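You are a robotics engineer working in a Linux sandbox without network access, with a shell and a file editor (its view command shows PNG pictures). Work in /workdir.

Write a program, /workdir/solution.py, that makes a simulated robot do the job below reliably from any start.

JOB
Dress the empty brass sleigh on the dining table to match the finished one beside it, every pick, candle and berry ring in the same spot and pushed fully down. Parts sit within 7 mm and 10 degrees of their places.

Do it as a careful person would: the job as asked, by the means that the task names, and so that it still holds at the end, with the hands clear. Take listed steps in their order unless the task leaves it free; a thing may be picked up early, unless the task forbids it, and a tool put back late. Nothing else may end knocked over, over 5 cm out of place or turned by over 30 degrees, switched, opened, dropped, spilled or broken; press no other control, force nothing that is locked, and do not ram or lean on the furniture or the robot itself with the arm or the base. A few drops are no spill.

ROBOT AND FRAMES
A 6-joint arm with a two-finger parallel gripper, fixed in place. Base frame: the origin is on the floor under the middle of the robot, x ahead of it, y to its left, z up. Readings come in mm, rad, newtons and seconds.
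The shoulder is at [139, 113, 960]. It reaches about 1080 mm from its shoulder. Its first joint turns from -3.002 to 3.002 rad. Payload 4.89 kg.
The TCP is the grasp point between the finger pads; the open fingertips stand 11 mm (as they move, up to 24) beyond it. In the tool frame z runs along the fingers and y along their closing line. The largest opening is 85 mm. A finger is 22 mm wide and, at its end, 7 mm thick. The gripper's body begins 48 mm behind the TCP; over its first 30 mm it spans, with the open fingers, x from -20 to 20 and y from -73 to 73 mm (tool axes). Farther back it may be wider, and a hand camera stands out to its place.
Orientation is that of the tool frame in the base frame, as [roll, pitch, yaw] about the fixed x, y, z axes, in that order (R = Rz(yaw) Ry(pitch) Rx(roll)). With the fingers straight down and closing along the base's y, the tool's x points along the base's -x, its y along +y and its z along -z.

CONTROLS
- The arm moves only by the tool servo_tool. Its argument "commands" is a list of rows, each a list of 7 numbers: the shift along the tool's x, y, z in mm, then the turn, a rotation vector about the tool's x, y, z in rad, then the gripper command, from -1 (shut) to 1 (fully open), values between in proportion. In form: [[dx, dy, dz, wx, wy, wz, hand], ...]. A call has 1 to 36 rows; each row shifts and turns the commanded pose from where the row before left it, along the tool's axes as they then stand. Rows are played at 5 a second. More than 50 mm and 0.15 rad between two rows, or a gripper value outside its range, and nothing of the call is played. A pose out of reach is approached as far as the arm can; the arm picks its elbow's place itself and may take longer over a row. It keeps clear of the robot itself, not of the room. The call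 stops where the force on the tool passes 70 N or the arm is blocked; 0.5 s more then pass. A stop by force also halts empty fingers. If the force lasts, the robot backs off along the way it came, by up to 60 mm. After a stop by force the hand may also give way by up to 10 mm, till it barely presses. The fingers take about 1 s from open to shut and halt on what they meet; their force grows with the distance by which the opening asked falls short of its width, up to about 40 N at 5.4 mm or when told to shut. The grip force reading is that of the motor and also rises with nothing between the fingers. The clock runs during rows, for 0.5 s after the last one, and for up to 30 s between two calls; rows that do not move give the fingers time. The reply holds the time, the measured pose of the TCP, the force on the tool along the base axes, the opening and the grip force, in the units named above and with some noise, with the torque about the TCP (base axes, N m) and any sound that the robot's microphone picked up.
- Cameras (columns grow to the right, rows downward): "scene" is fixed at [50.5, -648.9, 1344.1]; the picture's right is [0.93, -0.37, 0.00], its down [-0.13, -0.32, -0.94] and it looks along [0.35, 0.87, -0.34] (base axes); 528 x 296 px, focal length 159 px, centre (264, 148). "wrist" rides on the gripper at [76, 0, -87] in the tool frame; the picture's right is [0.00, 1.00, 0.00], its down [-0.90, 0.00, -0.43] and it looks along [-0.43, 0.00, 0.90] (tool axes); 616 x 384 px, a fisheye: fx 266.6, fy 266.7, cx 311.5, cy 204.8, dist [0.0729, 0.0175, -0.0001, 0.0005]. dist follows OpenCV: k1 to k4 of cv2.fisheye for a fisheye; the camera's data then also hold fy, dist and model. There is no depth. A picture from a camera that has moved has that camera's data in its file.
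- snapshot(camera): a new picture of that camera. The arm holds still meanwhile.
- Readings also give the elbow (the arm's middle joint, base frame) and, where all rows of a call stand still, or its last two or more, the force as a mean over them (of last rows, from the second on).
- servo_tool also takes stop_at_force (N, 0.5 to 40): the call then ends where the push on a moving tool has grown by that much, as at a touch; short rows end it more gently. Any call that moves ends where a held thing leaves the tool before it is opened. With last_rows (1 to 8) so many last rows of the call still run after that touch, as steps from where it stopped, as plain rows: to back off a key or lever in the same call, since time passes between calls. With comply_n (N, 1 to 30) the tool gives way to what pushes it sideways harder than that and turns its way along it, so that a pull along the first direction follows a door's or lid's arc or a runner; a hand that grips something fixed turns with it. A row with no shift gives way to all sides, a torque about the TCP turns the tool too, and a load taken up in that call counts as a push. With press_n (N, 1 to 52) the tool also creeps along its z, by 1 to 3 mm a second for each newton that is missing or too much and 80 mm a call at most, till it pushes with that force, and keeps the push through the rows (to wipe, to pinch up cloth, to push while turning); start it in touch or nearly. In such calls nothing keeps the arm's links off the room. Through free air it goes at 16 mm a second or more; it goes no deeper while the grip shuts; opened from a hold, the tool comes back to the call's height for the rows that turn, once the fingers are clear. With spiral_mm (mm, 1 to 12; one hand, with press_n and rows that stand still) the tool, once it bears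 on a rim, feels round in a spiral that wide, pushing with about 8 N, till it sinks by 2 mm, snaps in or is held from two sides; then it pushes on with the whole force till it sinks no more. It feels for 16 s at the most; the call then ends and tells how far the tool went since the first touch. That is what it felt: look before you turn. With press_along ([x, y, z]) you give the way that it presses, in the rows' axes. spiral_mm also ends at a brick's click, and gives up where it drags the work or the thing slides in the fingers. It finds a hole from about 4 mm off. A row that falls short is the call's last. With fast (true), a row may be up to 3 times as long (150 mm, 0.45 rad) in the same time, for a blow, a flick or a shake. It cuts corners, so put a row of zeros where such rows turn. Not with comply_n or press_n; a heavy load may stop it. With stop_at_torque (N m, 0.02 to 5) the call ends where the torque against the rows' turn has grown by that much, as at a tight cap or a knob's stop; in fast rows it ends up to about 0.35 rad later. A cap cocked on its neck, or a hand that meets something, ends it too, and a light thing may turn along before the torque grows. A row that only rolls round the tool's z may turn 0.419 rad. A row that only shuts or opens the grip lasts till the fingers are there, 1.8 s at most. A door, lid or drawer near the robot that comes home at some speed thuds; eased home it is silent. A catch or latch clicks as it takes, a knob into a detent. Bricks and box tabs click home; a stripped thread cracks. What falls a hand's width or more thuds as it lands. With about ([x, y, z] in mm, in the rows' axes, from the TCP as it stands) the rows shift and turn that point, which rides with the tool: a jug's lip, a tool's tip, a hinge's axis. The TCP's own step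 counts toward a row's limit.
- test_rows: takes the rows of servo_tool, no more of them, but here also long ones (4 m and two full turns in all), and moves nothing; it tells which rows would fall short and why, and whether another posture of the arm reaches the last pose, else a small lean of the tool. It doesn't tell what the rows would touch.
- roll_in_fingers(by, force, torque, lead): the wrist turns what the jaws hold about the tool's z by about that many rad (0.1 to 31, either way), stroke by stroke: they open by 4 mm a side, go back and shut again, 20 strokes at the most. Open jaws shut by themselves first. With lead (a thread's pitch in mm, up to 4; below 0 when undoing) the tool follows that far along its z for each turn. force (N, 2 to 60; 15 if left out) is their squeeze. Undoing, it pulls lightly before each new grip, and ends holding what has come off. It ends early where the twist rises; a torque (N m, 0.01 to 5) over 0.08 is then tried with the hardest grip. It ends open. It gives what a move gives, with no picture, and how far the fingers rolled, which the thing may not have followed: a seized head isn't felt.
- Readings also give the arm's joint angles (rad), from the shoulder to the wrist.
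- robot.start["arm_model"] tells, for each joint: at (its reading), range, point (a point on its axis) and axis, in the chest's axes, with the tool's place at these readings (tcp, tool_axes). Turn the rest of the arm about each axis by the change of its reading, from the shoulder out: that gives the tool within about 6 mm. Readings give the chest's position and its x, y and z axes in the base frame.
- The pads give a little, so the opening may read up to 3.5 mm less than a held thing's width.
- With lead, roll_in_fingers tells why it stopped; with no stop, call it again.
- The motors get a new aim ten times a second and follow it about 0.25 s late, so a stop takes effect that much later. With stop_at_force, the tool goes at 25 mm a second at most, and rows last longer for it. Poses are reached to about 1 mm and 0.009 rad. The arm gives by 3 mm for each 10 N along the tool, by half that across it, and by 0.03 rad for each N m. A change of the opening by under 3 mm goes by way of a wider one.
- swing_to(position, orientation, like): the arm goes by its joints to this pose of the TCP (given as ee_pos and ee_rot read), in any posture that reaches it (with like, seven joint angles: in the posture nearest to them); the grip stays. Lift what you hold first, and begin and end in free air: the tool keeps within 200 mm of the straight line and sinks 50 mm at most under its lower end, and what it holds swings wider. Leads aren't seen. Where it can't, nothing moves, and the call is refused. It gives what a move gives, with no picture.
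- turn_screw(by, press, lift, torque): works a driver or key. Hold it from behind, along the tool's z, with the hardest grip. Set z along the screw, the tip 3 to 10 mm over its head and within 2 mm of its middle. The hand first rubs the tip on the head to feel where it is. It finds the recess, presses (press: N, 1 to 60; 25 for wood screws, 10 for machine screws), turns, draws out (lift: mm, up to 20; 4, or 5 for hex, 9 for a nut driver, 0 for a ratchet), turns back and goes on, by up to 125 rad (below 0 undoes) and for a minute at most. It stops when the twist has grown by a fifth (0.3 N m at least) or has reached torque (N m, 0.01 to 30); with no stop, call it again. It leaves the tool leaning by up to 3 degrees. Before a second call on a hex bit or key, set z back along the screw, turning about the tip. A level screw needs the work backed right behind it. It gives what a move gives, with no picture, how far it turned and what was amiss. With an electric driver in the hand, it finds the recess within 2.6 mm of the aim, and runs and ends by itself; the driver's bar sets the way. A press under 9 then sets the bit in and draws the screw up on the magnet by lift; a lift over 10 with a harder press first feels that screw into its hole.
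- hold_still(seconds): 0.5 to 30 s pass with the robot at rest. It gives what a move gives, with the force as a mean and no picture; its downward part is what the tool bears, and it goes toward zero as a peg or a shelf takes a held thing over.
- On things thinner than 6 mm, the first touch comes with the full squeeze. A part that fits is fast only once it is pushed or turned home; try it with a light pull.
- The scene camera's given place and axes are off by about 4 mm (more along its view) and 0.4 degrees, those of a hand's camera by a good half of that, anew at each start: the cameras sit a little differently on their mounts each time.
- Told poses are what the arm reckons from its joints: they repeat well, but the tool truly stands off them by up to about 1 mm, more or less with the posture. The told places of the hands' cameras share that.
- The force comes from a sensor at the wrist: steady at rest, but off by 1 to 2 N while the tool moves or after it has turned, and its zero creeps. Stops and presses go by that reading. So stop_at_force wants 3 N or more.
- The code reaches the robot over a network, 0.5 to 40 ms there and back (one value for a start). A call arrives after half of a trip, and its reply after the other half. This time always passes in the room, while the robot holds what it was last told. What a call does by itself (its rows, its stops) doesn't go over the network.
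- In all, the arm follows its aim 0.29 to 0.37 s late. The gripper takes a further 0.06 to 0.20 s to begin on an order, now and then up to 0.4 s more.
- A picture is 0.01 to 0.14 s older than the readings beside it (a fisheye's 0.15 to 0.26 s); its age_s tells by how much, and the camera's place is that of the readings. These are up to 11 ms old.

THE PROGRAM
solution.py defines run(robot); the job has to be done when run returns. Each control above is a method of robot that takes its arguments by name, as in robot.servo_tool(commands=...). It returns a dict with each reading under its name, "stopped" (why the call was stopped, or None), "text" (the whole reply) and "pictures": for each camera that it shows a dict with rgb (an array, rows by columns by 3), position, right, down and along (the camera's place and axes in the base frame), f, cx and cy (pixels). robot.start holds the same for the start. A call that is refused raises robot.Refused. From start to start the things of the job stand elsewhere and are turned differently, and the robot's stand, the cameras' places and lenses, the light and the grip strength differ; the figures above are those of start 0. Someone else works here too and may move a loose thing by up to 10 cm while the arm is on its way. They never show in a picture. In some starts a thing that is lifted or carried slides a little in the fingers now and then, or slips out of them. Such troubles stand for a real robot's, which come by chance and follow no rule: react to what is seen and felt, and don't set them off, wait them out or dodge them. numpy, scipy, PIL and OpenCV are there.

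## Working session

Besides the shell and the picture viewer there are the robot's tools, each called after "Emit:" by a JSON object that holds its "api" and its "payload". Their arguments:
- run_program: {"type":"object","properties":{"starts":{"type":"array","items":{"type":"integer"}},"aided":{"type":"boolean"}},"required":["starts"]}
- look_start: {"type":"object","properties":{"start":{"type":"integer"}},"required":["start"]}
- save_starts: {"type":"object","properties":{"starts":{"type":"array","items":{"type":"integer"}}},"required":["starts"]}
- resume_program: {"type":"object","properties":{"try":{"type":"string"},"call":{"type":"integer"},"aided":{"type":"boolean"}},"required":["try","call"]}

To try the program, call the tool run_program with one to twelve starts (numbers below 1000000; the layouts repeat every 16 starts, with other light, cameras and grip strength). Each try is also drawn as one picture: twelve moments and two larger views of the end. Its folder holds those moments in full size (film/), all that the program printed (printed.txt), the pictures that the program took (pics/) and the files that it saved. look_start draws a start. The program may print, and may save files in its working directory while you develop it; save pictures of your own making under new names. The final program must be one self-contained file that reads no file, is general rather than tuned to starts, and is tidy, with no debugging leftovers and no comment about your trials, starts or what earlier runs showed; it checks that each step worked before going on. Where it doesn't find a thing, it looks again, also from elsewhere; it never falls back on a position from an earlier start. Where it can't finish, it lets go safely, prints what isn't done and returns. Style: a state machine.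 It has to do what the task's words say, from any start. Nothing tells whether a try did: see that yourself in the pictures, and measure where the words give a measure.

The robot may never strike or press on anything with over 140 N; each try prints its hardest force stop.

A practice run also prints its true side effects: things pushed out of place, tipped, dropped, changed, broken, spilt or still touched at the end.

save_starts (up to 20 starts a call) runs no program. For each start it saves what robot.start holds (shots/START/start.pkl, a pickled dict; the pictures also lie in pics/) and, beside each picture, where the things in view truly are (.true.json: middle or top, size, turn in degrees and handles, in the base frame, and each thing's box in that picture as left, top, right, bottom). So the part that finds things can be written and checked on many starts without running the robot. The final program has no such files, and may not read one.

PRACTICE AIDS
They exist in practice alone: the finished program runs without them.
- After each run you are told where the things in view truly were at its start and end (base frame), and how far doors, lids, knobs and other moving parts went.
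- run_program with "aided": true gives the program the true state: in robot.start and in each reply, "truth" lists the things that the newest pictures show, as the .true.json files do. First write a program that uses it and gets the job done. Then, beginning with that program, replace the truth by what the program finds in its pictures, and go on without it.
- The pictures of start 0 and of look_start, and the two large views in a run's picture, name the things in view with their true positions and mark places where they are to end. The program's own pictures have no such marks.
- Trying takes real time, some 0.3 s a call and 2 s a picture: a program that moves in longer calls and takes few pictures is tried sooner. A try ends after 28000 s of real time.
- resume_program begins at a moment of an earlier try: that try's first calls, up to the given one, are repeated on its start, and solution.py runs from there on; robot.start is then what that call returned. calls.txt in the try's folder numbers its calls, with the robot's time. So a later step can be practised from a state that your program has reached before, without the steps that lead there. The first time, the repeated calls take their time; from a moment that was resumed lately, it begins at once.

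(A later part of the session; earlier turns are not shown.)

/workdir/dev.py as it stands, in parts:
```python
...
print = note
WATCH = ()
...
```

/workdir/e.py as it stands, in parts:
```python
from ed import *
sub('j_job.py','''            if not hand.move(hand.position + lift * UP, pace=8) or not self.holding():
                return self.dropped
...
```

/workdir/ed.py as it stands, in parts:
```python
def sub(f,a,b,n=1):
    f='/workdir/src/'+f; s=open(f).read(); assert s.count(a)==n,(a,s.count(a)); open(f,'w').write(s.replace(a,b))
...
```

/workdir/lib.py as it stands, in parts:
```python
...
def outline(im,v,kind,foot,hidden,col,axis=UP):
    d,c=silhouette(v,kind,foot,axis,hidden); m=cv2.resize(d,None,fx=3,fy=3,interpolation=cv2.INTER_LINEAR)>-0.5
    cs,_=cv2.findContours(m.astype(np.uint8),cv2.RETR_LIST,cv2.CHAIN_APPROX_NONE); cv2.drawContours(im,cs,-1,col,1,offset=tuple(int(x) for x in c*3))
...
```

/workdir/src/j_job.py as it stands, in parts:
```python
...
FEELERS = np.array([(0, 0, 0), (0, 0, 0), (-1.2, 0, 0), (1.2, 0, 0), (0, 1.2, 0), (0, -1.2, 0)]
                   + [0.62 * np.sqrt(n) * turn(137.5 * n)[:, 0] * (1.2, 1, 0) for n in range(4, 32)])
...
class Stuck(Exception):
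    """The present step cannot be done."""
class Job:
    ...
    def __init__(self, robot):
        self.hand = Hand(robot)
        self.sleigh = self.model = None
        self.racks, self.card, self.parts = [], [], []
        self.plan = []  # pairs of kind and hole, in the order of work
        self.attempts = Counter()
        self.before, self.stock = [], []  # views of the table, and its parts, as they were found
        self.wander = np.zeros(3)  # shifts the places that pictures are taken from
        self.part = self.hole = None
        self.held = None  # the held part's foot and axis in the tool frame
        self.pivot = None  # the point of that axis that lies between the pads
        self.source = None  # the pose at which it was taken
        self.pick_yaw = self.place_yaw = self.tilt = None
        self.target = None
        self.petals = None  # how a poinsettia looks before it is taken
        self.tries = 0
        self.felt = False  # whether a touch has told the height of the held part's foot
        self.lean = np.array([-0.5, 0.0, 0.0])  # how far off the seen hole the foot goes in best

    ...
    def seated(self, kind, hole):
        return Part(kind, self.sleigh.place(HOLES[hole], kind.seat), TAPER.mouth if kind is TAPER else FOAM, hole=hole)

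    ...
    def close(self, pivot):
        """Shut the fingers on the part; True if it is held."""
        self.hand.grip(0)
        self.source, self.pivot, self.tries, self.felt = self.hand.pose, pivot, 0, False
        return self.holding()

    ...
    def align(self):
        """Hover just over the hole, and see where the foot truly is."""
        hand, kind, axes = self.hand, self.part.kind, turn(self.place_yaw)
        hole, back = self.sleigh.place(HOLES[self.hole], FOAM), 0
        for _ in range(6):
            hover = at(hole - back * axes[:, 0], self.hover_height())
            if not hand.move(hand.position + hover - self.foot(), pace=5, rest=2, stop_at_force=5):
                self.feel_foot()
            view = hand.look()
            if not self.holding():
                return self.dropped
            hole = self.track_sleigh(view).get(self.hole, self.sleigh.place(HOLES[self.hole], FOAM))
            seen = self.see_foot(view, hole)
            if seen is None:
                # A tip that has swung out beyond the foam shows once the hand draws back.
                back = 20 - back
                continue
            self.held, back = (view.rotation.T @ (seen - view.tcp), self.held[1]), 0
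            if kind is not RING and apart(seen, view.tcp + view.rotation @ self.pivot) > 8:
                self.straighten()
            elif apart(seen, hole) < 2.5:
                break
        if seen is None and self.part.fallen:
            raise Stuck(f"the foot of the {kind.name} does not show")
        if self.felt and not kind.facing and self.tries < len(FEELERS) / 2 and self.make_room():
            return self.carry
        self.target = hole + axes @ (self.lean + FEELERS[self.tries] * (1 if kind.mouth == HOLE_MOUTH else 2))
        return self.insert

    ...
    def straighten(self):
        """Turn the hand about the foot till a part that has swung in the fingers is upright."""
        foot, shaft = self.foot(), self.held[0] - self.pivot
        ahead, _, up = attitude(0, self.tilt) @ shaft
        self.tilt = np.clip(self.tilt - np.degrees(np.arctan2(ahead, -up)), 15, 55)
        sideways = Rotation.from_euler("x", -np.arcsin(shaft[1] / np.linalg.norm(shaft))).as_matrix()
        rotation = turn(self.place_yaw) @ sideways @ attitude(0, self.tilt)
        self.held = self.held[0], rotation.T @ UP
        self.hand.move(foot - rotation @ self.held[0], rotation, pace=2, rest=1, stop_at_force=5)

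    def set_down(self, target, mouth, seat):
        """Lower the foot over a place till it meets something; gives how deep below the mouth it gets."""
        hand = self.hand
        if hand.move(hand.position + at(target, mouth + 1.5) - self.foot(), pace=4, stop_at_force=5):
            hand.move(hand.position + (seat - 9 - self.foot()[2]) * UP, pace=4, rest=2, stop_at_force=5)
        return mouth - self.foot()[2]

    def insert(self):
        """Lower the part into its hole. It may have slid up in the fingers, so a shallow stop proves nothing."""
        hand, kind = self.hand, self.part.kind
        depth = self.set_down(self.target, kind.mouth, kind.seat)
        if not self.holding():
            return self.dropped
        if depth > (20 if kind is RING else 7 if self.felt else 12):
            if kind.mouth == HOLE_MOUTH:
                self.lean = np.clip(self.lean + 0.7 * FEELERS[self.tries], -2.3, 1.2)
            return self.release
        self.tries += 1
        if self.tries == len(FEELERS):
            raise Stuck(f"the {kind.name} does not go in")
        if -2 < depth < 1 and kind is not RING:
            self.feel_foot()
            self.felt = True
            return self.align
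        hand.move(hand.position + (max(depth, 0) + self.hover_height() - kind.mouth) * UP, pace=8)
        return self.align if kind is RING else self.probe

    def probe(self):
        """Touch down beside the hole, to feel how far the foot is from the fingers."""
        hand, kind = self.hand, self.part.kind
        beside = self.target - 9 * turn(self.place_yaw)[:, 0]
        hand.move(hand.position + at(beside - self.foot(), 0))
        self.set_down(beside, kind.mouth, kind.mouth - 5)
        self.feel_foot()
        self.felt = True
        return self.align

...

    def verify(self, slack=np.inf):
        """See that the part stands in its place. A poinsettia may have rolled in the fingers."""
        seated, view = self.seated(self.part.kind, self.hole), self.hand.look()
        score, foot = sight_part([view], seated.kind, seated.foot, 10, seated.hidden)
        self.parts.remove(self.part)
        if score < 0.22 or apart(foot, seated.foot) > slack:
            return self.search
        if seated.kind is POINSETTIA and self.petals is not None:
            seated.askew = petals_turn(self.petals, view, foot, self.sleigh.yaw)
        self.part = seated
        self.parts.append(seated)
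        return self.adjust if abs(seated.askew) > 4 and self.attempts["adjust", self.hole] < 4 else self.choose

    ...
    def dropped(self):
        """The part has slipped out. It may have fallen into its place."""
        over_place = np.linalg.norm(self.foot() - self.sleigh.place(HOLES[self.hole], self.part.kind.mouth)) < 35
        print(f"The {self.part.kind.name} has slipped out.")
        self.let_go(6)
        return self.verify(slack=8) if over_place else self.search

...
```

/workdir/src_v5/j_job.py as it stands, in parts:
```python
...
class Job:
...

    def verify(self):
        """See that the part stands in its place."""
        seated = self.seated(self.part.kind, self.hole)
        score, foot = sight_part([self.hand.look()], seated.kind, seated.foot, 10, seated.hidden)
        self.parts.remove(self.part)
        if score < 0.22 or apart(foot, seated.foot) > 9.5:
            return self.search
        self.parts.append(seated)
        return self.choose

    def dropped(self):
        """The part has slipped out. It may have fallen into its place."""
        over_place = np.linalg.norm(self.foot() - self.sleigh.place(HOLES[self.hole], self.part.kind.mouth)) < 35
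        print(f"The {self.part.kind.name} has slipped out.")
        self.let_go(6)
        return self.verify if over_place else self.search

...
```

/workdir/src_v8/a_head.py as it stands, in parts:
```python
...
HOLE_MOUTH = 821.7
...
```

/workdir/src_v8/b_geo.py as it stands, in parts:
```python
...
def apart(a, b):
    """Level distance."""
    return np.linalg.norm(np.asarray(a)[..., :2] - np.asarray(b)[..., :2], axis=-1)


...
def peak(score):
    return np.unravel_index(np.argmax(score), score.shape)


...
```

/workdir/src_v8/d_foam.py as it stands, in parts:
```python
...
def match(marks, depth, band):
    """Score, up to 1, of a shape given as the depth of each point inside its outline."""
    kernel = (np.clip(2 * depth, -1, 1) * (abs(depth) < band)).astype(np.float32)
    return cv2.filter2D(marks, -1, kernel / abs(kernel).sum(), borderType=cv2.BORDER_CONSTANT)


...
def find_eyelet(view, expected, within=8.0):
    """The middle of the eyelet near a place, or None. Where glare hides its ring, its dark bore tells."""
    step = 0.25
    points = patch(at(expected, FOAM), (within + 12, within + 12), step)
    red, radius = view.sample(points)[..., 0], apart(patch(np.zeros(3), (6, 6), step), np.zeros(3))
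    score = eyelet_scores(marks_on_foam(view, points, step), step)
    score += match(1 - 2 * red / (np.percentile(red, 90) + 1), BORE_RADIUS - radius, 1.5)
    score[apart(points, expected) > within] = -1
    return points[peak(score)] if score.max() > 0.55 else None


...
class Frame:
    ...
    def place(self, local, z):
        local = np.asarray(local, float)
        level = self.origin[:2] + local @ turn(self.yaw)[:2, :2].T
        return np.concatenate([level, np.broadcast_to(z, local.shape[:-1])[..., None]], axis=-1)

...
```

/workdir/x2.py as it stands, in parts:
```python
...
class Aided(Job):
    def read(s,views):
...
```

```bash
cd /workdir && cat src/f_parts.py src/g_fallen.py src/h_grasp.py
```

```text
# ---------------------------------------------------------------- seeing the parts

def seen_share(views, colour, points, least=1):
    """The share of the views, among those not hidden by the hand, in which points have a colour."""
    both = sum(view.sample(points, np.dstack([view.colours[colour], view.colours["free"]])) for view in views)
    return both[..., 0] / np.maximum(both[..., 1], least)


def standing_scores(views, kind, feet, step, hidden):
    """How much it looks as if a part stood on each point of a level grid."""
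    levels, radii = kind.slices(2, seen=True)
    shown = np.flatnonzero((feet[0, 0, 2] + levels > hidden) & (radii > 3))
    total = 0
    for i in shown[(np.array([0.15, 0.5, 0.85]) * len(shown)).astype(int)]:
        share = seen_share(views, kind.colour, feet + levels[i] * UP)
        radius = apart(patch(np.zeros(3), (radii[i] + 9,) * 2, step), np.zeros(3))
        inside, around = radius < 0.9 * radii[i], abs(radius - radii[i] - 6) < 3
        total = total + cv2.filter2D(share, -1, np.float32(inside / inside.sum() - around / around.sum()))
    return total / 3


def silhouette(view, kind, foot, axis, hidden):
    """The depth in pixels of each pixel inside a part's outline, on a window, and that window's corner."""
    levels, radii = kind.slices(8, seen=True)
    centres = foot + levels[:, None] * axis
    across = np.linalg.svd(axis[None])[2][1:]
    around = np.linspace(0, 2 * np.pi, 20, endpoint=False)
    circle = np.c_[np.cos(around), np.sin(around)] @ across
    rims = centres[:, None] + radii[:, None, None] * circle
    rims[..., 2] = np.maximum(rims[..., 2], hidden)
    pixels = view.project(rims)
    corner = pixels.min(axis=(0, 1)).astype(int) - 12
    mask = np.zeros((pixels.max(axis=(0, 1)).astype(int) + 13 - corner)[::-1], np.uint8)
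    fine = ((pixels - corner) * 16).astype(np.int32)
    for pair in zip(fine, fine[1:]):
        cv2.fillConvexPoly(mask, cv2.convexHull(np.concatenate(pair)), 1, shift=4)
    inside, outside = (cv2.distanceTransform(m, cv2.DIST_L2, 5) for m in (mask, 1 - mask))
    return inside - outside - mask, corner


def outline_scores(view, kind, feet, hidden, axis):
    """How well a part's outline fits a view, up to 1, for a small grid of feet; and how much of it shows."""
    levels, radii = kind.slices(seen=True)
    foot, middle = feet.mean(axis=(0, 1)), np.average(levels, weights=radii) * axis
    depth, corner = silhouette(view, kind, foot, axis, hidden)
    slides = view.project(feet + middle) - view.project(foot + middle)
    reach = int(abs(slides).max()) + 2
    size = (depth.shape[1] + 2 * reach, depth.shape[0] + 2 * reach)
    colour, free = (cv2.warpAffine(view.colours[name], np.c_[np.eye(2), reach - corner], size)
                    for name in (kind.colour, "free"))
    band = min(11, 1 + 4 * view.focal[0] / np.linalg.norm(foot + middle - view.origin))
    shares = []
    for zone in (np.clip(0.5 - depth, 0, 1) * (depth > -band), np.clip(depth + 0.5, 0, 1)):
        zone = np.float32(zone / zone.sum())
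        shown = cv2.matchTemplate(free, zone, cv2.TM_CCORR)
        shares.append(cv2.matchTemplate(colour, zone, cv2.TM_CCORR) / np.maximum(shown, 0.3))
    score = cv2.remap(shares[1] - shares[0], np.float32(slides + reach), None, cv2.INTER_LINEAR)
    return score, shown[reach, reach]


def sight_part(views, kind, foot, within, hidden, axis=UP):
    """The best fit of a part near a place: its score and its foot."""
    feet = patch(foot, (within, within), 0.5)
    scores, shown = zip(*(outline_scores(view, kind, feet, hidden, axis) for view in views))
    score = np.tensordot(shown, scores, 1) / max(sum(shown), 0.5)
    return float(score.max()), feet[peak(score)]


def petals(view, foot, yaw, half=17):
    """The light and shade of a poinsettia's head, as from above and upright at a yaw."""
    light = np.log(view.rgb[..., 1] + np.float32(8))
    return view.sample(patch(foot + 58 * UP, (half, half), 0.5, yaw), light - cv2.GaussianBlur(light, (0, 0), 6))


def petals_turn(known, view, foot, yaw):
    """How far a poinsettia whose petals are known is turned from a yaw."""
    turns = np.arange(-22.0, 23.0)
    scores = [cv2.matchTemplate(petals(view, foot, yaw + by, 20), known, cv2.TM_CCOEFF_NORMED,
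                                mask=np.float32(disc(len(known)))).max() for by in turns]
    return turns[np.argmax(scores)] if max(scores) > 0.45 else 0.0


def fit_frame(local, seen, frame):
    """Shift and turn a frame till its local points lie on the seen ones."""
    def misses(q):
        return np.r_[(Frame(q[:2], q[2]).place(local, 0) - seen)[:, :2].ravel(), 0.3 * (q[2] - frame.yaw)]

    fit = least_squares(misses, [*frame.origin[:2], frame.yaw], loss="soft_l1").x
    return Frame(at(fit, frame.origin[2]), fit[2])


def share_out(views, places, levels):
    """Which part of the kit stands at each place, as a Part and a score.

    levels gives, for each kind that may occur, the height of its foot and
    the height below which it is hidden.
    """
    sights = {(i, kind): sight_part(views, kind, at(place, foot), 6, hidden)
              for i, place in enumerate(places) for kind, (foot, hidden) in levels.items()}
    kit = [kind for kind in levels for _ in range(kind.count)]
    rows, columns = linear_sum_assignment([[-sights[i, kind][0] for kind in kit] for i in range(len(places))])
    return [(Part(kit[j], sights[i, kit[j]][1]), sights[i, kit[j]][0]) for i, j in zip(rows, columns)]


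def find_sleigh(views):
    """Roughly where the empty sleigh is, by its holes; its back is not yet told from its front."""
    points = patch(np.array([850, -270, FOAM]), (260, 330), 1.0)
    score = np.mean([eyelet_scores(marks_on_foam(view, points, 1.0), 1.0) for view in views], axis=0)
    return fit_layout([cv2.dilate(score, np.ones((3, 3)))] * len(HOLES), points, 1.0, HOLES, np.arange(-30, 30.1))[1]


def find_racks(views, sleigh):
    """The block and the rail, each as a frame and its slots."""
    step = 3.0
    feet = patch(at(sleigh.origin + (-80, 130, 0), RACK_FLOOR), (240, 480), step)
    score = np.max([standing_scores(views, kind, feet, step, RACK_TOP) for kind in ORDER if kind is not RING], axis=0)
    racks = []
    for slots in (BLOCK, RAIL):
        _, frame = fit_layout([score] * len(slots), feet, step, slots, np.arange(-30, 30.1, 1.5))
        racks.append((frame, slots))
        for slot in frame.place(slots, 0):
            score[apart(feet, slot) < 30] = 0
    return racks


def find_model(views, sleigh):
    """The finished sleigh, by the parts that stand in it; its back is not yet told from its front."""
    step = 2.0
    feet = patch(at(sleigh.origin + (-30, -430, 0), 0), (200, 300), step)
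    score = np.max([standing_scores(views, kind, feet + kind.seat * UP, step, FOAM)
                    for kind in ORDER if kind not in (CUP, RING)], axis=0)
    return fit_layout([score] * len(HOLES), feet, step, HOLES, np.arange(-30, 30.1, 1.0))[1]


def face_right_way(views, frame):
    """The frame, turned half round if the taller end wall is not at its back."""
    wall = np.array(list(product(np.arange(-45, 46, 5), (170, 172, 174, 176))), float).reshape(-1, 4, 2)
    heights = 825 + 2 * (wall[..., 1] - 148)
    back, front = (seen_share(views, "gold", frame.place(sign * wall, heights)).mean() for sign in (1, -1))
    return frame if back > front else Frame(frame.origin, frame.yaw + 180)


def find_rings(views, sleighs, least):
    """The rings that lie flat on the table with at least some score, the surest first."""
    step = 2.0
    feet = patch(at(sleighs[0].origin + (-80, -130, 0), TABLE), (260, 520), step)
    score = standing_scores(views, RING, feet, step, TABLE)
    for sleigh in sleighs:
        score[sleigh.covers(feet, (55, 170))] = 0
    found = []
    while score.max() > 0.15 and len(found) < 5:
        foot = feet[peak(score)]
        score[apart(feet, foot) < 30] = 0
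        found.append(sight_part(views, RING, foot, 6, TABLE))
    return [foot for score, foot in sorted(found, key=lambda f: -f[0]) if score > least]


def card_blocks(views, model):
    """Blocks that cover the white tent card in front of the finished sleigh."""
    points = patch(at(model.origin + (-170, 0, 0), TABLE + 10), (110, 220), 2)
    blobs, count = label(seen_share(views, "silver", points) > 0.7)
    if not count:
        return []
    white = points[blobs == 1 + np.argmax(np.bincount(blobs.ravel())[1:])]
    middle = white.mean(axis=0)
    yaw = bearing(np.linalg.eigh((white - middle).T[:2] @ (white - middle)[:, :2])[1][:, 0])
    return [block(middle, TABLE + 11 * tier, 4, (22 - 4.5 * tier, 57), yaw) for tier in (1, 2, 3, 4)]


def find_again(views, frame, parts, holes=()):
    """A sleigh or rack that may have been moved, by the parts in it and its open holes."""
    step = 2.0
    feet = patch(at(frame.origin, 0), (220, 300), step)
    maps = {(p.kind, p.foot[2], p.hidden): None for p in parts}
    maps = {key: standing_scores(views, key[0], feet + key[1] * UP, step, key[2]) for key in maps}
    scores = [maps[p.kind, p.foot[2], p.hidden] for p in parts]
    if len(holes):
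        fine = patch(at(frame.origin, FOAM), (220, 300), 1.0)
        eyelets = np.mean([eyelet_scores(marks_on_foam(view, fine, 1.0), 1.0) for view in views], axis=0)
        scores += [cv2.dilate(eyelets, np.ones((3, 3)))[::2, ::2]] * len(holes)
    layout = np.array([frame.local(p.foot) for p in parts] + list(holes))
    stays = np.mean([score[apart(feet, frame.place(spot, 0)) < 6].max() for score, spot in zip(scores, layout)])
    quality, moved = fit_layout(scores, feet, step, layout, frame.yaw + np.arange(-30, 30.1, 1.0))
    return moved if quality > stays + 0.1 else frame


# ---------------------------------------------------------------- seeing a fallen part

def height_map(blocks):
    """A function that gives the top of the blocks, or of the table, under points."""
    corner, tops = np.array([400, -1100]), np.full((800, 1600), TABLE, np.float32)
    for row in blocks:
        reach = int(row[3] + np.hypot(*row[4:6])) + 1
        points = patch(at(row, 0).round(), (reach, reach), 1).reshape(-1, 3)
        cells = np.clip(points[level_gaps(points, row[None])[:, 0] < 0, :2] - corner, 0, np.array(tops.shape) - 1)
        np.maximum.at(tops, tuple(cells.astype(int).T), row[2])
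    return lambda points: cv2.remap(tops, np.float32(points[..., 1::-1] - corner[::-1]), None,
                                    cv2.INTER_NEAREST, borderValue=TABLE)


def covered(view, parts):
    """The pixels that some parts cover, with a margin."""
    mask = np.zeros(view.rgb.shape[:2], np.float32)
    for part in parts:
        for level, radius in zip(*part.kind.slices()):
            centre = part.foot + level * part.axis
            size = view.focal[0] * (radius + 3) / np.linalg.norm(centre - view.origin)
            cv2.circle(mask, view.project(centre).round().astype(int).tolist(), round(size), 1, -1)
    return mask


def mark_new(view, old, kind, ground, known, vacated):
    """The view, with the head and the stem of a part that an older view from there lacks as its colours.

    Its "ground" becomes the height at which each line of sight meets something known. The known
    parts are left out of account. In the vacated places, the colour alone counts.
    """
    rays = view.rays()
    sights = view.origin + 300 * rays
    now, then = (np.log(cv2.GaussianBlur(rgb, (0, 0), 0.7) + 10)
                 for rgb in (np.float32(view.rgb), old.sample(sights)))
    changed = ramp(np.ptp(now - then, axis=-1) + 0.4 * abs(np.mean(now - then, axis=-1)), 0.08, 0.22)
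    changed = np.maximum(changed, covered(view, vacated))
    free = view.colours["free"] * (rays @ view.axes[2] > 0.45) * (1 - covered(view, known))
    slopes, meets = rays / np.minimum(rays[..., 2:], -0.1), np.full(free.shape, TABLE, np.float32)
    for z in np.arange(TABLE + 3, 900, 4):
        meets[ground(view.origin + slopes * (z - view.origin[2])) > z] = z
    # Brass mirrors whatever is near it, so a change in it means little.
    free *= 1 - 0.85 * cv2.dilate(old.sample(sights, old.colours["gold"]), np.ones((5, 5)))
    head = changed * view.colours[kind.colour]
    if other := {REINDEER: "silver", POINSETTIA: "wreath"}.get(kind):
        unclipped = view.rgb[..., 1] < 245
        head += changed * view.colours[other] * (1 - old.sample(sights, old.colours[other])) * unclipped
    bridged = cv2.morphologyEx(head, cv2.MORPH_CLOSE, disc(15 if kind is RING else 5))
    head = np.maximum(head, binary_fill_holes(bridged > 0.5))
    head = cv2.morphologyEx(head, cv2.MORPH_OPEN, disc(9))
    thin = cv2.morphologyEx(abs(now - then).max(axis=-1), cv2.MORPH_TOPHAT, disc(13))
    stem = ramp(thin, 0.06, 0.2) * (1 - cv2.dilate(head, disc(3))) * (1 - view.colours["silver"])
    marked = copy(view)
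    marked.colours = {"head": head * free, "stem": stem * free, "free": free, "ground": meets}
    return marked


def axis_frame(heading, pitch):
    """A rotation whose z points toward a heading and so far above the level."""
    return turn(heading) @ Rotation.from_euler("y", 90 - pitch, degrees=True).as_matrix()


def overlap(view, kind, rims):
    """The pixels of a part, given as its rims, that a view bears out, less those that it speaks against."""
    pixels = view.project(rims)
    low = np.clip(pixels.min(axis=(0, 1)).astype(int), 0, np.array(view.rgb.shape[1::-1]) - 1)
    window = tuple(slice(a, max(a, int(b)) + 2) for a, b in zip(low[::-1], pixels.max(axis=(0, 1))[::-1]))
    head, stem, free, ground = (view.colours[name][window] for name in ("head", "stem", "free", "ground"))
    tops = np.zeros((2, *free.shape), np.float32)
    fine = ((pixels - low) * 16).astype(np.int32)
    for i, (_, radius) in enumerate(kind.outline[1:]):
        cv2.fillConvexPoly(tops[int(radius == 3)], cv2.convexHull(np.concatenate(fine[i:i + 2])),
                           rims[i:i + 2, :, 2].mean() + radius / 2, shift=4)
    on_head, on_stem = tops > ground - 3
    return (head - 0.35 * free)[on_head].sum() + 2 * (stem - 0.25 * free)[on_stem & ~on_head].sum()


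def fit_fallen(views, kind, ground, spot):
    """The best fit of a part whose head is near a spot: its score and the Part."""
    form = REINDEER_BODY if kind is REINDEER else kind
    levels, radii = np.array(form.outline).T
    around = np.radians(np.arange(0, 360, 30))
    shape = np.dstack([np.outer(radii, np.cos(around)), np.outer(radii, np.sin(around)),
                       np.outer(levels - form.waist, np.ones(12))])
    area = 2 * np.trapezoid(radii, levels) * sum((v.focal[0] / np.linalg.norm(v.origin - spot)) ** 2 for v in views)

    def rims_at(pose):
        return pose[:3] + shape @ axis_frame(*pose[3:]).T

    def misfit(pose):
        rims = rims_at(pose)
        sunk = np.clip(ground(rims) - rims[..., 2], 0, 4).mean() + max(TABLE - rims[..., 2].min(), 0)
        return 0.02 * sunk - sum(overlap(view, form, rims) for view in views) / area

    guesses = []
    for guess in sorted((np.r_[spot, heading, pitch] for pitch in range(-80, 81, 20)
                         for heading in np.arange(0, 360, 15 / np.cos(np.radians(pitch)))), key=misfit):
        if all(axis_frame(*guess[3:])[:, 2] @ axis_frame(*other[3:])[:, 2] < 0.8 for other in guesses):
            guesses.append(guess)

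    def polish(guess):
        options = {"initial_simplex": guess + 8 * np.eye(6, 5), "xatol": 0.3, "fatol": 1e-3}
        return minimize(misfit, guess, method="Nelder-Mead", options=options).x

    best = min(map(polish, guesses[:6]), key=misfit)
    best = min(map(polish, (best, best * (1, 1, 1, 1, -1) + (0, 0, 0, 180, 0))), key=misfit)
    score = -misfit(best)
    # A ring shows its tilt badly, but one that is this low lies flat.
    flat = kind is RING and best[2] - np.median(ground(rims_at(best))) < 13.5
    best[4] = 90 if flat else best[4]
    gap = np.min(rims_at(best)[..., 2] - ground(rims_at(best)))
    best[2] -= gap if abs(gap) < 7 or flat and gap > 0 else 0
    axis = axis_frame(*best[3:])[:, 2]
    axis *= -1 if kind is RING and axis[2] < 0 else 1
    return score, Part(kind, best[:3] - form.waist * axis, axis=axis, fallen=not (flat and best[2] < TABLE + 6))


def find_fallen(views, kind, ground, sleigh):
    """The part of a kind that lies anywhere in views from mark_new, or None."""
    grid = patch(at(sleigh.origin + (-70, 30, 0), 0), (170, 510), 5)
    cells = np.array([grid + z * UP for z in np.arange(TABLE, 900, 5)])
    shares = np.array([seen_share(views, "head", layer, 3) * (layer[..., 2] > ground(layer)) for layer in cells])
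    shares, fits = gaussian_filter(shares, 1.3), [(0.18, None)]
    while shares.max() > 0.25 and len(fits) < 4:
        blobs, _ = label(shares > 0.7 * shares.max())
        blob = cells[blobs == blobs[peak(shares)]]
        spot = blob.mean(axis=0)
        best_placed = sorted(views, key=lambda v: -v.sample(blob[None, :999], v.colours["head"]).sum()
                             / np.linalg.norm(v.origin - spot))
        fits.append(fit_fallen(best_placed[:6], kind, ground, spot))
        shares[:, apart(grid, spot) < 40] = 0
    return max(fits, key=lambda fit: fit[0])[1]


# ---------------------------------------------------------------- handling a fallen part

# Points of a pad that may come to bear on the part, in the tool frame, the firmest hold first.
CONTACTS = np.array([(0, 0, 8), (0, 0, 11), (0, 0, 14), (0, 0, 17), (-3, 0, 19), (3, 0, 19), (-6, 0, 19), (6, 0, 19),
                     (-8, 0, 20), (8, 0, 20)])
RUN_UP = 40.0  # the last of the way to a part, which the hand goes along its fingers


@dataclass
class Grasp:
    pose: tuple
    contact: np.ndarray
    tilt: float  # between the fingers and the part's axis
    final: bool  # whether the part can go into the sleigh in this hold


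def arm_room(balls, pose, blocks):
    """The clearance of hand and wrist, where the arm can take a pose and keeps off the chairs to its left."""
    position, rotation = pose
    if rotation[2, 2] > -0.46 or not (in_reach(*pose) and in_reach(position + 100 * UP, rotation)):
        return -np.inf
    wrist = posture(*pose)[0]
    if wrist[1] > max(0, position[1] - 20) and wrist[0] < position[0] - 70:
        return -np.inf
    close = near(blocks, position - 90 * rotation[:, 2], 150)
    return min(clearance(arm_balls(pose), pose, blocks), clearance(balls, pose, close))


def grasps(part, blocks, whim):
    """The ways in which there is room to take a part as it lies, the best first, or shuffled by whim."""
    kind, balls = part.kind, hand_balls(part.kind.width + 14)
    upright = axis_frame(bearing(part.axis), np.degrees(np.arcsin(part.axis[2])))
    levels = {kind.hold} | {h for h in kind.waist + np.arange(-50, 51, 25)
                            if np.interp(h, *zip(*kind.outline), left=0, right=0) > 8}
    # Only a pick or candle that lies flat on the table is seen well enough to go straight in.
    plain = kind is not RING and max(part.foot[2], part.head[2] - kind.width / 2) < TABLE + 12
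    tilts = (5, 15, 30, 45, 60, 75, 90) if kind is RING else (35, 45, 60, 75, 90, 105, 120, 135)
    ranked = []
    for tilt, flip in product(tilts, (0, 180)):
        options, spins = [], zip(range(0, 360, 15), whim * np.random.rand(24))
        for (spin, luck), level, (rank, contact) in product(spins, levels, enumerate(CONTACTS)):
            rotation = upright @ turn(spin) @ attitude(0, tilt) @ turn(flip)
            position = part.foot + level * part.axis - rotation @ contact
            if all((room := arm_room(balls, (position - back * rotation[:, 2], rotation), blocks)) > 0.5
                   for back in (RUN_UP, 0)):
                final = plain and tilt <= 45 and not flip and level == kind.hold
                merit = min(room, 4) + 4 * final - 0.2 * rank - 3 * abs(rotation[2, 1]) - 2 * rotation[2, 2]
                options.append((merit + luck, Grasp((position, rotation), contact, tilt, final)))
        ranked += sorted(options, key=lambda option: option[0])[-1:]
    return [grasp for _, grasp in sorted(ranked, key=lambda option: -option[0])]


def resting_pose(kind, held, spots, blocks, edge):
    """The pose at which the hand best lays what it holds on one of some spots, each with its merit; or None.

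    A ring is laid flat, anything else on its side and so that the hand can get at its head.
    """
    across = np.cross((0, 1, 0), held[1])
    across /= np.linalg.norm(across)
    own = np.array([across, np.cross(held[1], across), held[1]])
    hand, body = hand_balls(kind.width + 14), part_balls(kind, *held)
    best, choice = -np.inf, None
    for pitch, heading, spin in product((90, 72, 55) if kind is RING else (10,), range(0, 360, 10), (0, 180)):
        rotation = axis_frame(heading, pitch) @ turn(spin) @ own
        centres = body[:, :3] @ rotation.T
        bottom = np.min(centres[:, 2] - body[:, 3] * np.cos(np.radians(pitch)))
        fall = max(bottom - np.min(hand[:, :3] @ rotation[2]), 0)
        again = attitude(0, 30) if kind is RING else axis_frame(heading, 5) @ attitude(0, 45)
        for spot, merit in spots if fall < 15 else ():
            pose = spot - at(centres.mean(axis=0), bottom - fall), rotation
            room, around = arm_room(hand, pose, blocks), clearance(body, pose, np.vstack([blocks, edge]))
            if room > 2 and around > 5:
                head = pose[0] + rotation @ (held[0] + kind.hold * held[1])
                later = arm_room(hand, (at(head - 10 * again[:, 2], TABLE + 28), again), blocks)
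                merit += min(room, 8) + min(around, 30) / 3 + 2 * np.clip(later, -9, 10) - fall / 3 + pitch / 4
                if merit > best:
                    best, choice = merit, pose
    return choice
```

```bash
cd /workdir && ls runs | tr '\n' ' ' | cut -c1-3000; echo; python3 - <<'E'
import glob,re
for f in sorted(glob.glob('runs/*/log.txt')):
    L=open(f).read().split('\n')
    n=0; none=0; runs=[]; cur=0; part=''
    for l in L:
        if l.startswith('STATE'):
            if cur>=2: runs.append((part,cur))
            cur=0; part=l[:40]
        if l.startswith('find_tip'):
            n+=1
            if l.endswith('None'): none+=1; cur+=1
    if runs: print(f,n,none,runs[:4])
E
```

```text
002_start1 003_start0 004_start0 004_start1 004_start2 004_start3 004_start4 004_start5 004_start6 004_start7 005_start10 005_start11 005_start12 005_start13 005_start14 005_start15 005_start8 005_start9 006_start9 007_start9 008_start9 009_start9 010_start13 010_start9 011_start0 011_start1 011_start2 011_start3 011_start4 011_start5 011_start6 011_start7 012_start10 012_start11 012_start12 012_start13 012_start14 012_start3 012_start7 012_start8 013_start10 013_start12 013_start13 013_start15 013_start25 013_start26 013_start28 013_start40 014_start15 015_start12 016_start15 016_start16 016_start25 017_start15 017_start17 017_start18 017_start19 017_start20 017_start21 017_start22 017_start25 018_start0 019_start1 019_start18 019_start4 020_start0 020_start3 020_start5 021_start1 021_start2 021_start4 021_start6 022_start11 022_start13 022_start7 022_start8 023_start100 023_start101 023_start102 023_start103 023_start104 023_start105 023_start106 023_start107 024_start108 024_start109 024_start110 024_start111 024_start112 024_start113 024_start114 024_start115 025_start109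 025_start110 025_start111 025_start15 025_start25 026_start116 026_start117 026_start118 026_start119 026_start120 026_start121 026_start15 026_start25 027_start117 027_start122 027_start123 027_start124 027_start125 027_start25 028_start10 028_start13 028_start4 029_start10 030_start200 030_start201 030_start202 030_start203 030_start204 030_start205 030_start206 030_start207 031_start204 031_start207 032_start204 033_start204 034_start204 035_start207 036_start207 037_start204 

runs/020_start3/log.txt 22 3 [('STATE straighten blue ball 4 tries 0', 2)]
runs/022_start11/log.txt 35 13 [('STATE straighten gold ball 1 tries 1', 4), ('STATE align gold ball 1 tries 2', 6)]
runs/037_start204/log.txt 6 6 [('STATE align cone 3 tries 0 @ 303', 6)]
```

```bash
cd /workdir && python3 - <<'E'
import glob,re,collections
import numpy as np
D=collections.defaultdict(list)
for f in sorted(glob.glob('runs/02[3-8]*/log.txt')+glob.glob('runs/031*/log.txt')):
    for l in open(f):
        m=re.match(r"sight_part verify (.*?) (-?[\d.]+) \[.*off ([\d.]+)",l)
        if m: D[m[1]].append((float(m[2]),float(m[3]),f[5:17]))
for k,v in D.items():
    s=np.array([x[0] for x in v]);o=np.array([x[1] for x in v])
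    print(k,len(v),'score',np.percentile(s,[0,5,50]).round(2),'off',np.percentile(o,[50,95,100]).round(1),sorted(v,key=lambda x:-x[1])[:2])
T=collections.Counter()
for f in sorted(glob.glob('runs/02[3-8]*/log.txt')):
    for l in open(f):
        m=re.match(r"STATE release .* tries (\d+)",l)
        if m:T[int(m[1])]+=1
print(sorted(T.items()))
E
```

```text
candle cup 79 score [0.67 0.73 0.81] off [1.1 2.  2.5] [(0.84, 2.5, '023_start100'), (0.76, 2.06, '027_start25/')]
taper 79 score [0.79 0.82 0.84] off [0.5 1.5 2.7] [(0.86, 2.69, '026_start118'), (0.79, 2.69, '031_start207')]
berry ring 75 score [0.46 0.49 0.52] off [0.7 2.1 2.5] [(0.46, 2.5, '023_start104'), (0.5, 2.5, '026_start121')]
berry spike 80 score [0.51 0.56 0.61] off [3.  6.8 7.6] [(0.59, 7.65, '026_start117'), (0.56, 7.28, '027_start117')]
fir 80 score [0.44 0.49 0.64] off [3.5 6.5 7.8] [(0.62, 7.83, '026_start117'), (0.48, 7.65, '026_start119')]
reindeer 40 score [0.7  0.71 0.78] off [2.6 3.4 3.8] [(0.77, 3.81, '024_start109'), (0.76, 3.64, '027_start125')]
cone 40 score [0.52 0.56 0.71] off [1.5 2.7 3. ] [(0.76, 3.04, '023_start106'), (0.56, 3.0, '028_start13/')]
blue ball 40 score [0.91 0.92 0.93] off [2.1 3.2 3.2] [(0.93, 3.2, '026_start119'), (0.92, 3.16, '025_start109')]
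gold ball 42 score [0.   0.58 0.62] off [ 1.7  3.5 11.4] [(0.03, 11.41, '024_start111'), (0.0, 8.85, '023_start101')]
poinsettia 85 score [0.23 0.38 0.5 ] off [1.1 2.2 4.5] [(0.26, 4.47, '027_start125'), (0.45, 2.69, '031_start204')]
[(0, 574), (1, 27), (2, 5), (3, 1), (4, 1)]
```

```bash
cd /workdir && python3 - <<'E'
from ed import *
sub('j_job.py','''        if seen is None and self.part.fallen:
''','''        if seen is None:
''')
sub('j_job.py','''        self.tilt = np.clip(self.tilt - np.degrees(np.arctan2(ahead, -up)), 15, 55)
''','''        tilt = self.tilt - np.degrees(np.arctan2(ahead, -up))
        if not 7 < tilt < 63:
            raise Stuck(f"the {self.part.kind.name} has swung too far in the fingers")
        self.tilt = np.clip(tilt, 15, 55)
''')
sub('j_job.py','''    def verify(self, slack=np.inf):
        """See that the part stands in its place. A poinsettia may have rolled in the fingers."""
''','''    def verify(self):
        """See that the part stands in its place. A tall one may lean, a poinsettia have rolled in the fingers."""
''')
sub('j_job.py','''        if score < 0.22 or apart(foot, seated.foot) > slack:
''','''        if score < 0.22 or apart(foot, seated.foot) > max(6, seated.kind.outline[-1][0] / 15):
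''')
sub('j_job.py','self.verify(slack=8) if over_place','self.verify if over_place')
sub('j_job.py','''        if self.tries == len(FEELERS):
''','''        if self.tries == len(FEELERS) or apart(self.target, self.first_target) > 15:
''')
sub('j_job.py','''        self.target = hole + axes @ (self.lean + FEELERS[self.tries] * (1 if kind.mouth == HOLE_MOUTH else 2))
''','''        self.targets.append(hole + axes @ (self.lean + FEELERS[self.tries] * (1 if kind.mouth == HOLE_MOUTH else 2)))
''')
sub('j_job.py','apart(self.target, self.first_target) > 15','apart(self.targets[0], self.targets[-1]) > 15')
sub('j_job.py','self.set_down(self.target, kind.mouth','self.set_down(self.targets[-1], kind.mouth')
sub('j_job.py','beside = self.target - 9','beside = self.targets[-1] - 9')
sub('j_job.py','        self.target = None\n','        self.targets = []  # where its foot has been aimed\n')
sub('j_job.py','self.source, self.pivot, self.tries, self.felt = self.hand.pose, pivot, 0, False','self.source, self.pivot, self.tries, self.felt, self.targets = self.hand.pose, pivot, 0, False, []')
sub('d_foam.py','''    return points[peak(score)] if score.max() > 0.55 else None
''','''    best = points[peak(score)]
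    return best if score.max() > 0.55 and apart(best, expected) < within - 2 * step else None
''')
E
grep -n "self.target\b" src/*.py x*.py; cat > xl.py <<'E'
RESUME='031_start204'; AT=(296,'grasp'); LIMIT=110; WATCH=('cone','rail','rack')
E
grep -n "^ *29[0-7]" runs/030_start204/calls.txt | cut -c1-200; grep -n -A12 "STATE locate cone" runs/031_start204/log.txt | cut -c1-250 | head -40; cat x9.py; ./mk.sh dev.py x3.py xl.py
```

```text
290:290 457.9 s snapshot
291:291 458.8 s servo_tool
292:292 461.6 s servo_tool
293:293 461.7 s snapshot
294:294 463.6 s servo_tool
295:295 465.2 s servo_tool
296:296 466.3 s servo_tool
297:297 467.5 s servo_tool
427:STATE locate cone 3 tries 0 @ 291
428-  # 292 travel<locate t 450.6 [821.3, -357.6, 931.2] [3.138, 0.524, -3.053] F [0.1, 0.2, -0.4] T [-0.03, -0.03, -0.03] w 41.2 0.0  
429-  # 293 travel<locate t 452.4 [719.4, -214.9, 932.8] [-3.14, 0.531, -3.138] F [-0.1, -0.2, 0.2] T [0.03, 0.0, 0.01] w 41.2 0.2  
430-  # 294 travel<locate t 455.9 [719.5, -214.8, 877.0] [3.14, 0.516, 3.135] F [-0.1, 0.5, 0.3] T [-0.06, 0.03, -0.03] w 41.2 0.0  ['mean force: [-0.05, 0.29, 0.2]']
431-  # 295 grip<locate t 457.3 [719.5, -214.8, 877.0] [3.14, 0.516, 3.135] F [-0.4, 0.3, 0.2] T [-0.04, -0.02, 0.0] w 51.1 0.1  ['mean force: [-0.09, 0.28, 0.18]']
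432-  pic 76 locate<g
433-sight_part locate cone 0.72 [720.5, -214.6, 765.3] off 1.0
434-STATE grasp cone 3 tries 0 @ 296
435-  # 297 take<grasp t 458.2 [715.1, -214.7, 877.1] [3.14, 0.517, 3.136] F [-0.1, 0.0, -0.3] T [0.01, -0.03, 0.0] w 51.1 0.0  
436-  # 298 take<grasp t 461.1 [716.1, -214.6, 826.8] [3.14, 0.517, 3.135] F [0.1, -0.1, 0.3] T [-0.01, 0.05, 0.01] w 51.1 0.1  
437-  pic 77 take<grasp
438-sight_part take cone 0.6 [723.0, -215.1, 765.3] off 2.55
439-  # 300 grip<close t 463.0 [716.0, -214.7, 827.2] [3.14, 0.517, 3.135] F [0.1, -0.5, 1.4] T [-0.02, 0.07, 0.0] w 35.3 39.6  ['mean force: [0.04, -0.24, 0.83]']
def run(robot):
    r=Logged(robot); h=Hand(r); h.command=-1.0
    def st():
        r.snapshot('wrist'); return [(t['name'][:4],np.round(t['centre'],1).tolist(),t.get('tilt'),t['yaw']) for t in r.truth if 'cup' in t['name']]
    def say(): builtins.print(h.position,h.rotation.round(2).T.tolist(),h.opening,h.reply['stopped'],h.reply['wrist_force'],st())
    say(); builtins.print(h.reply.keys())
    r.save()
```

Emit:
{"api": "resume_program", "payload": {"try": "030_start204", "call": 289, "aided": true}}

```text
start 204: the program ran to its end; ended at 623 s after 113 calls; force stops 0; side effects: sl flower is still touched; picture: runs/038_start204/film.png
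truly, at the start (base frame, mm): brass sleigh middle [838.0, -239.0, 822.0], turned -85.0 degrees; poinsettia pick middle [692.0, 130.0, 797.0], turned -89.0 degrees; poinsettia pick middle [694.0, 50.0, 797.0], turned -89.0 degrees; berry spike middle [767.0, 165.0, 835.0], turned -89.0 degrees; berry spike middle [770.0, 16.0, 835.0], turned -89.0 degrees; snowy fir pick middle [842.0, 167.0, 842.0], turned -89.0 degrees; short taper middle [768.0, 91.0, 819.0], turned -89.0 degrees; short taper middle [843.0, 93.0, 819.0], turned -89.0 degrees; snowy fir pick middle [846.0, 17.0, 842.0], turned -89.0 degrees; candle cup middle [720.0, -83.0, 790.0], turned -90.0 degrees; candle cup middle [720.0, -150.0, 790.0], turned -90.0 degrees; cone pick middle [720.0, -217.0, 804.0], turned -90.0 degrees; ball pick middle [720.0, -284.0, 800.0], turned -90.0 degrees; ball pick middle [720.0, -351.0, 800.0], turned -90.0 degrees; reindeer pick middle [720.0, -419.0, 813.0], turned -90.0 degrees; berry ring middle [756.0, -496.0, 765.0], turned -100.0 degrees
truly, at the end (base frame, mm): brass sleigh middle [838.0, -238.0, 822.0], turned -85.0 degrees; poinsettia pick middle [692.0, 130.0, 829.0], turned -88.0 degrees; poinsettia pick middle [812.0, -262.0, 830.0], turned -84.0 degrees; berry spike middle [863.0, -208.0, 868.0], turned -126.0 degrees; berry spike middle [870.0, -258.0, 868.0], turned -112.0 degrees; snowy fir pick middle [855.0, -116.0, 874.0], turned -69.0 degrees; short taper middle [872.0, -304.0, 881.0], turned -107.0 degrees; short taper middle [858.0, -161.0, 881.0], turned -97.0 degrees; snowy fir pick middle [876.0, -355.0, 875.0], turned -157.0 degrees; cone pick middle [807.0, -214.0, 836.0], turned -85.0 degrees; ball pick middle [803.0, -166.0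, 832.0], turned -22.0 degrees; ball pick middle [816.0, -310.0, 832.0], turned -135.0 degrees; reindeer pick middle [821.0, -359.0, 846.0], turned -84.0 degrees; pick block middle [768.0, 91.0, 774.0], turned -89.0 degrees; hammered ball ornament middle [1037.0, 187.0, 798.0], turned -49.0 degrees; jar lid middle [1042.0, 0.0, 816.0], turned -10.0 degrees
FAILED KeyboardInterrupt() poinsettia 1
```

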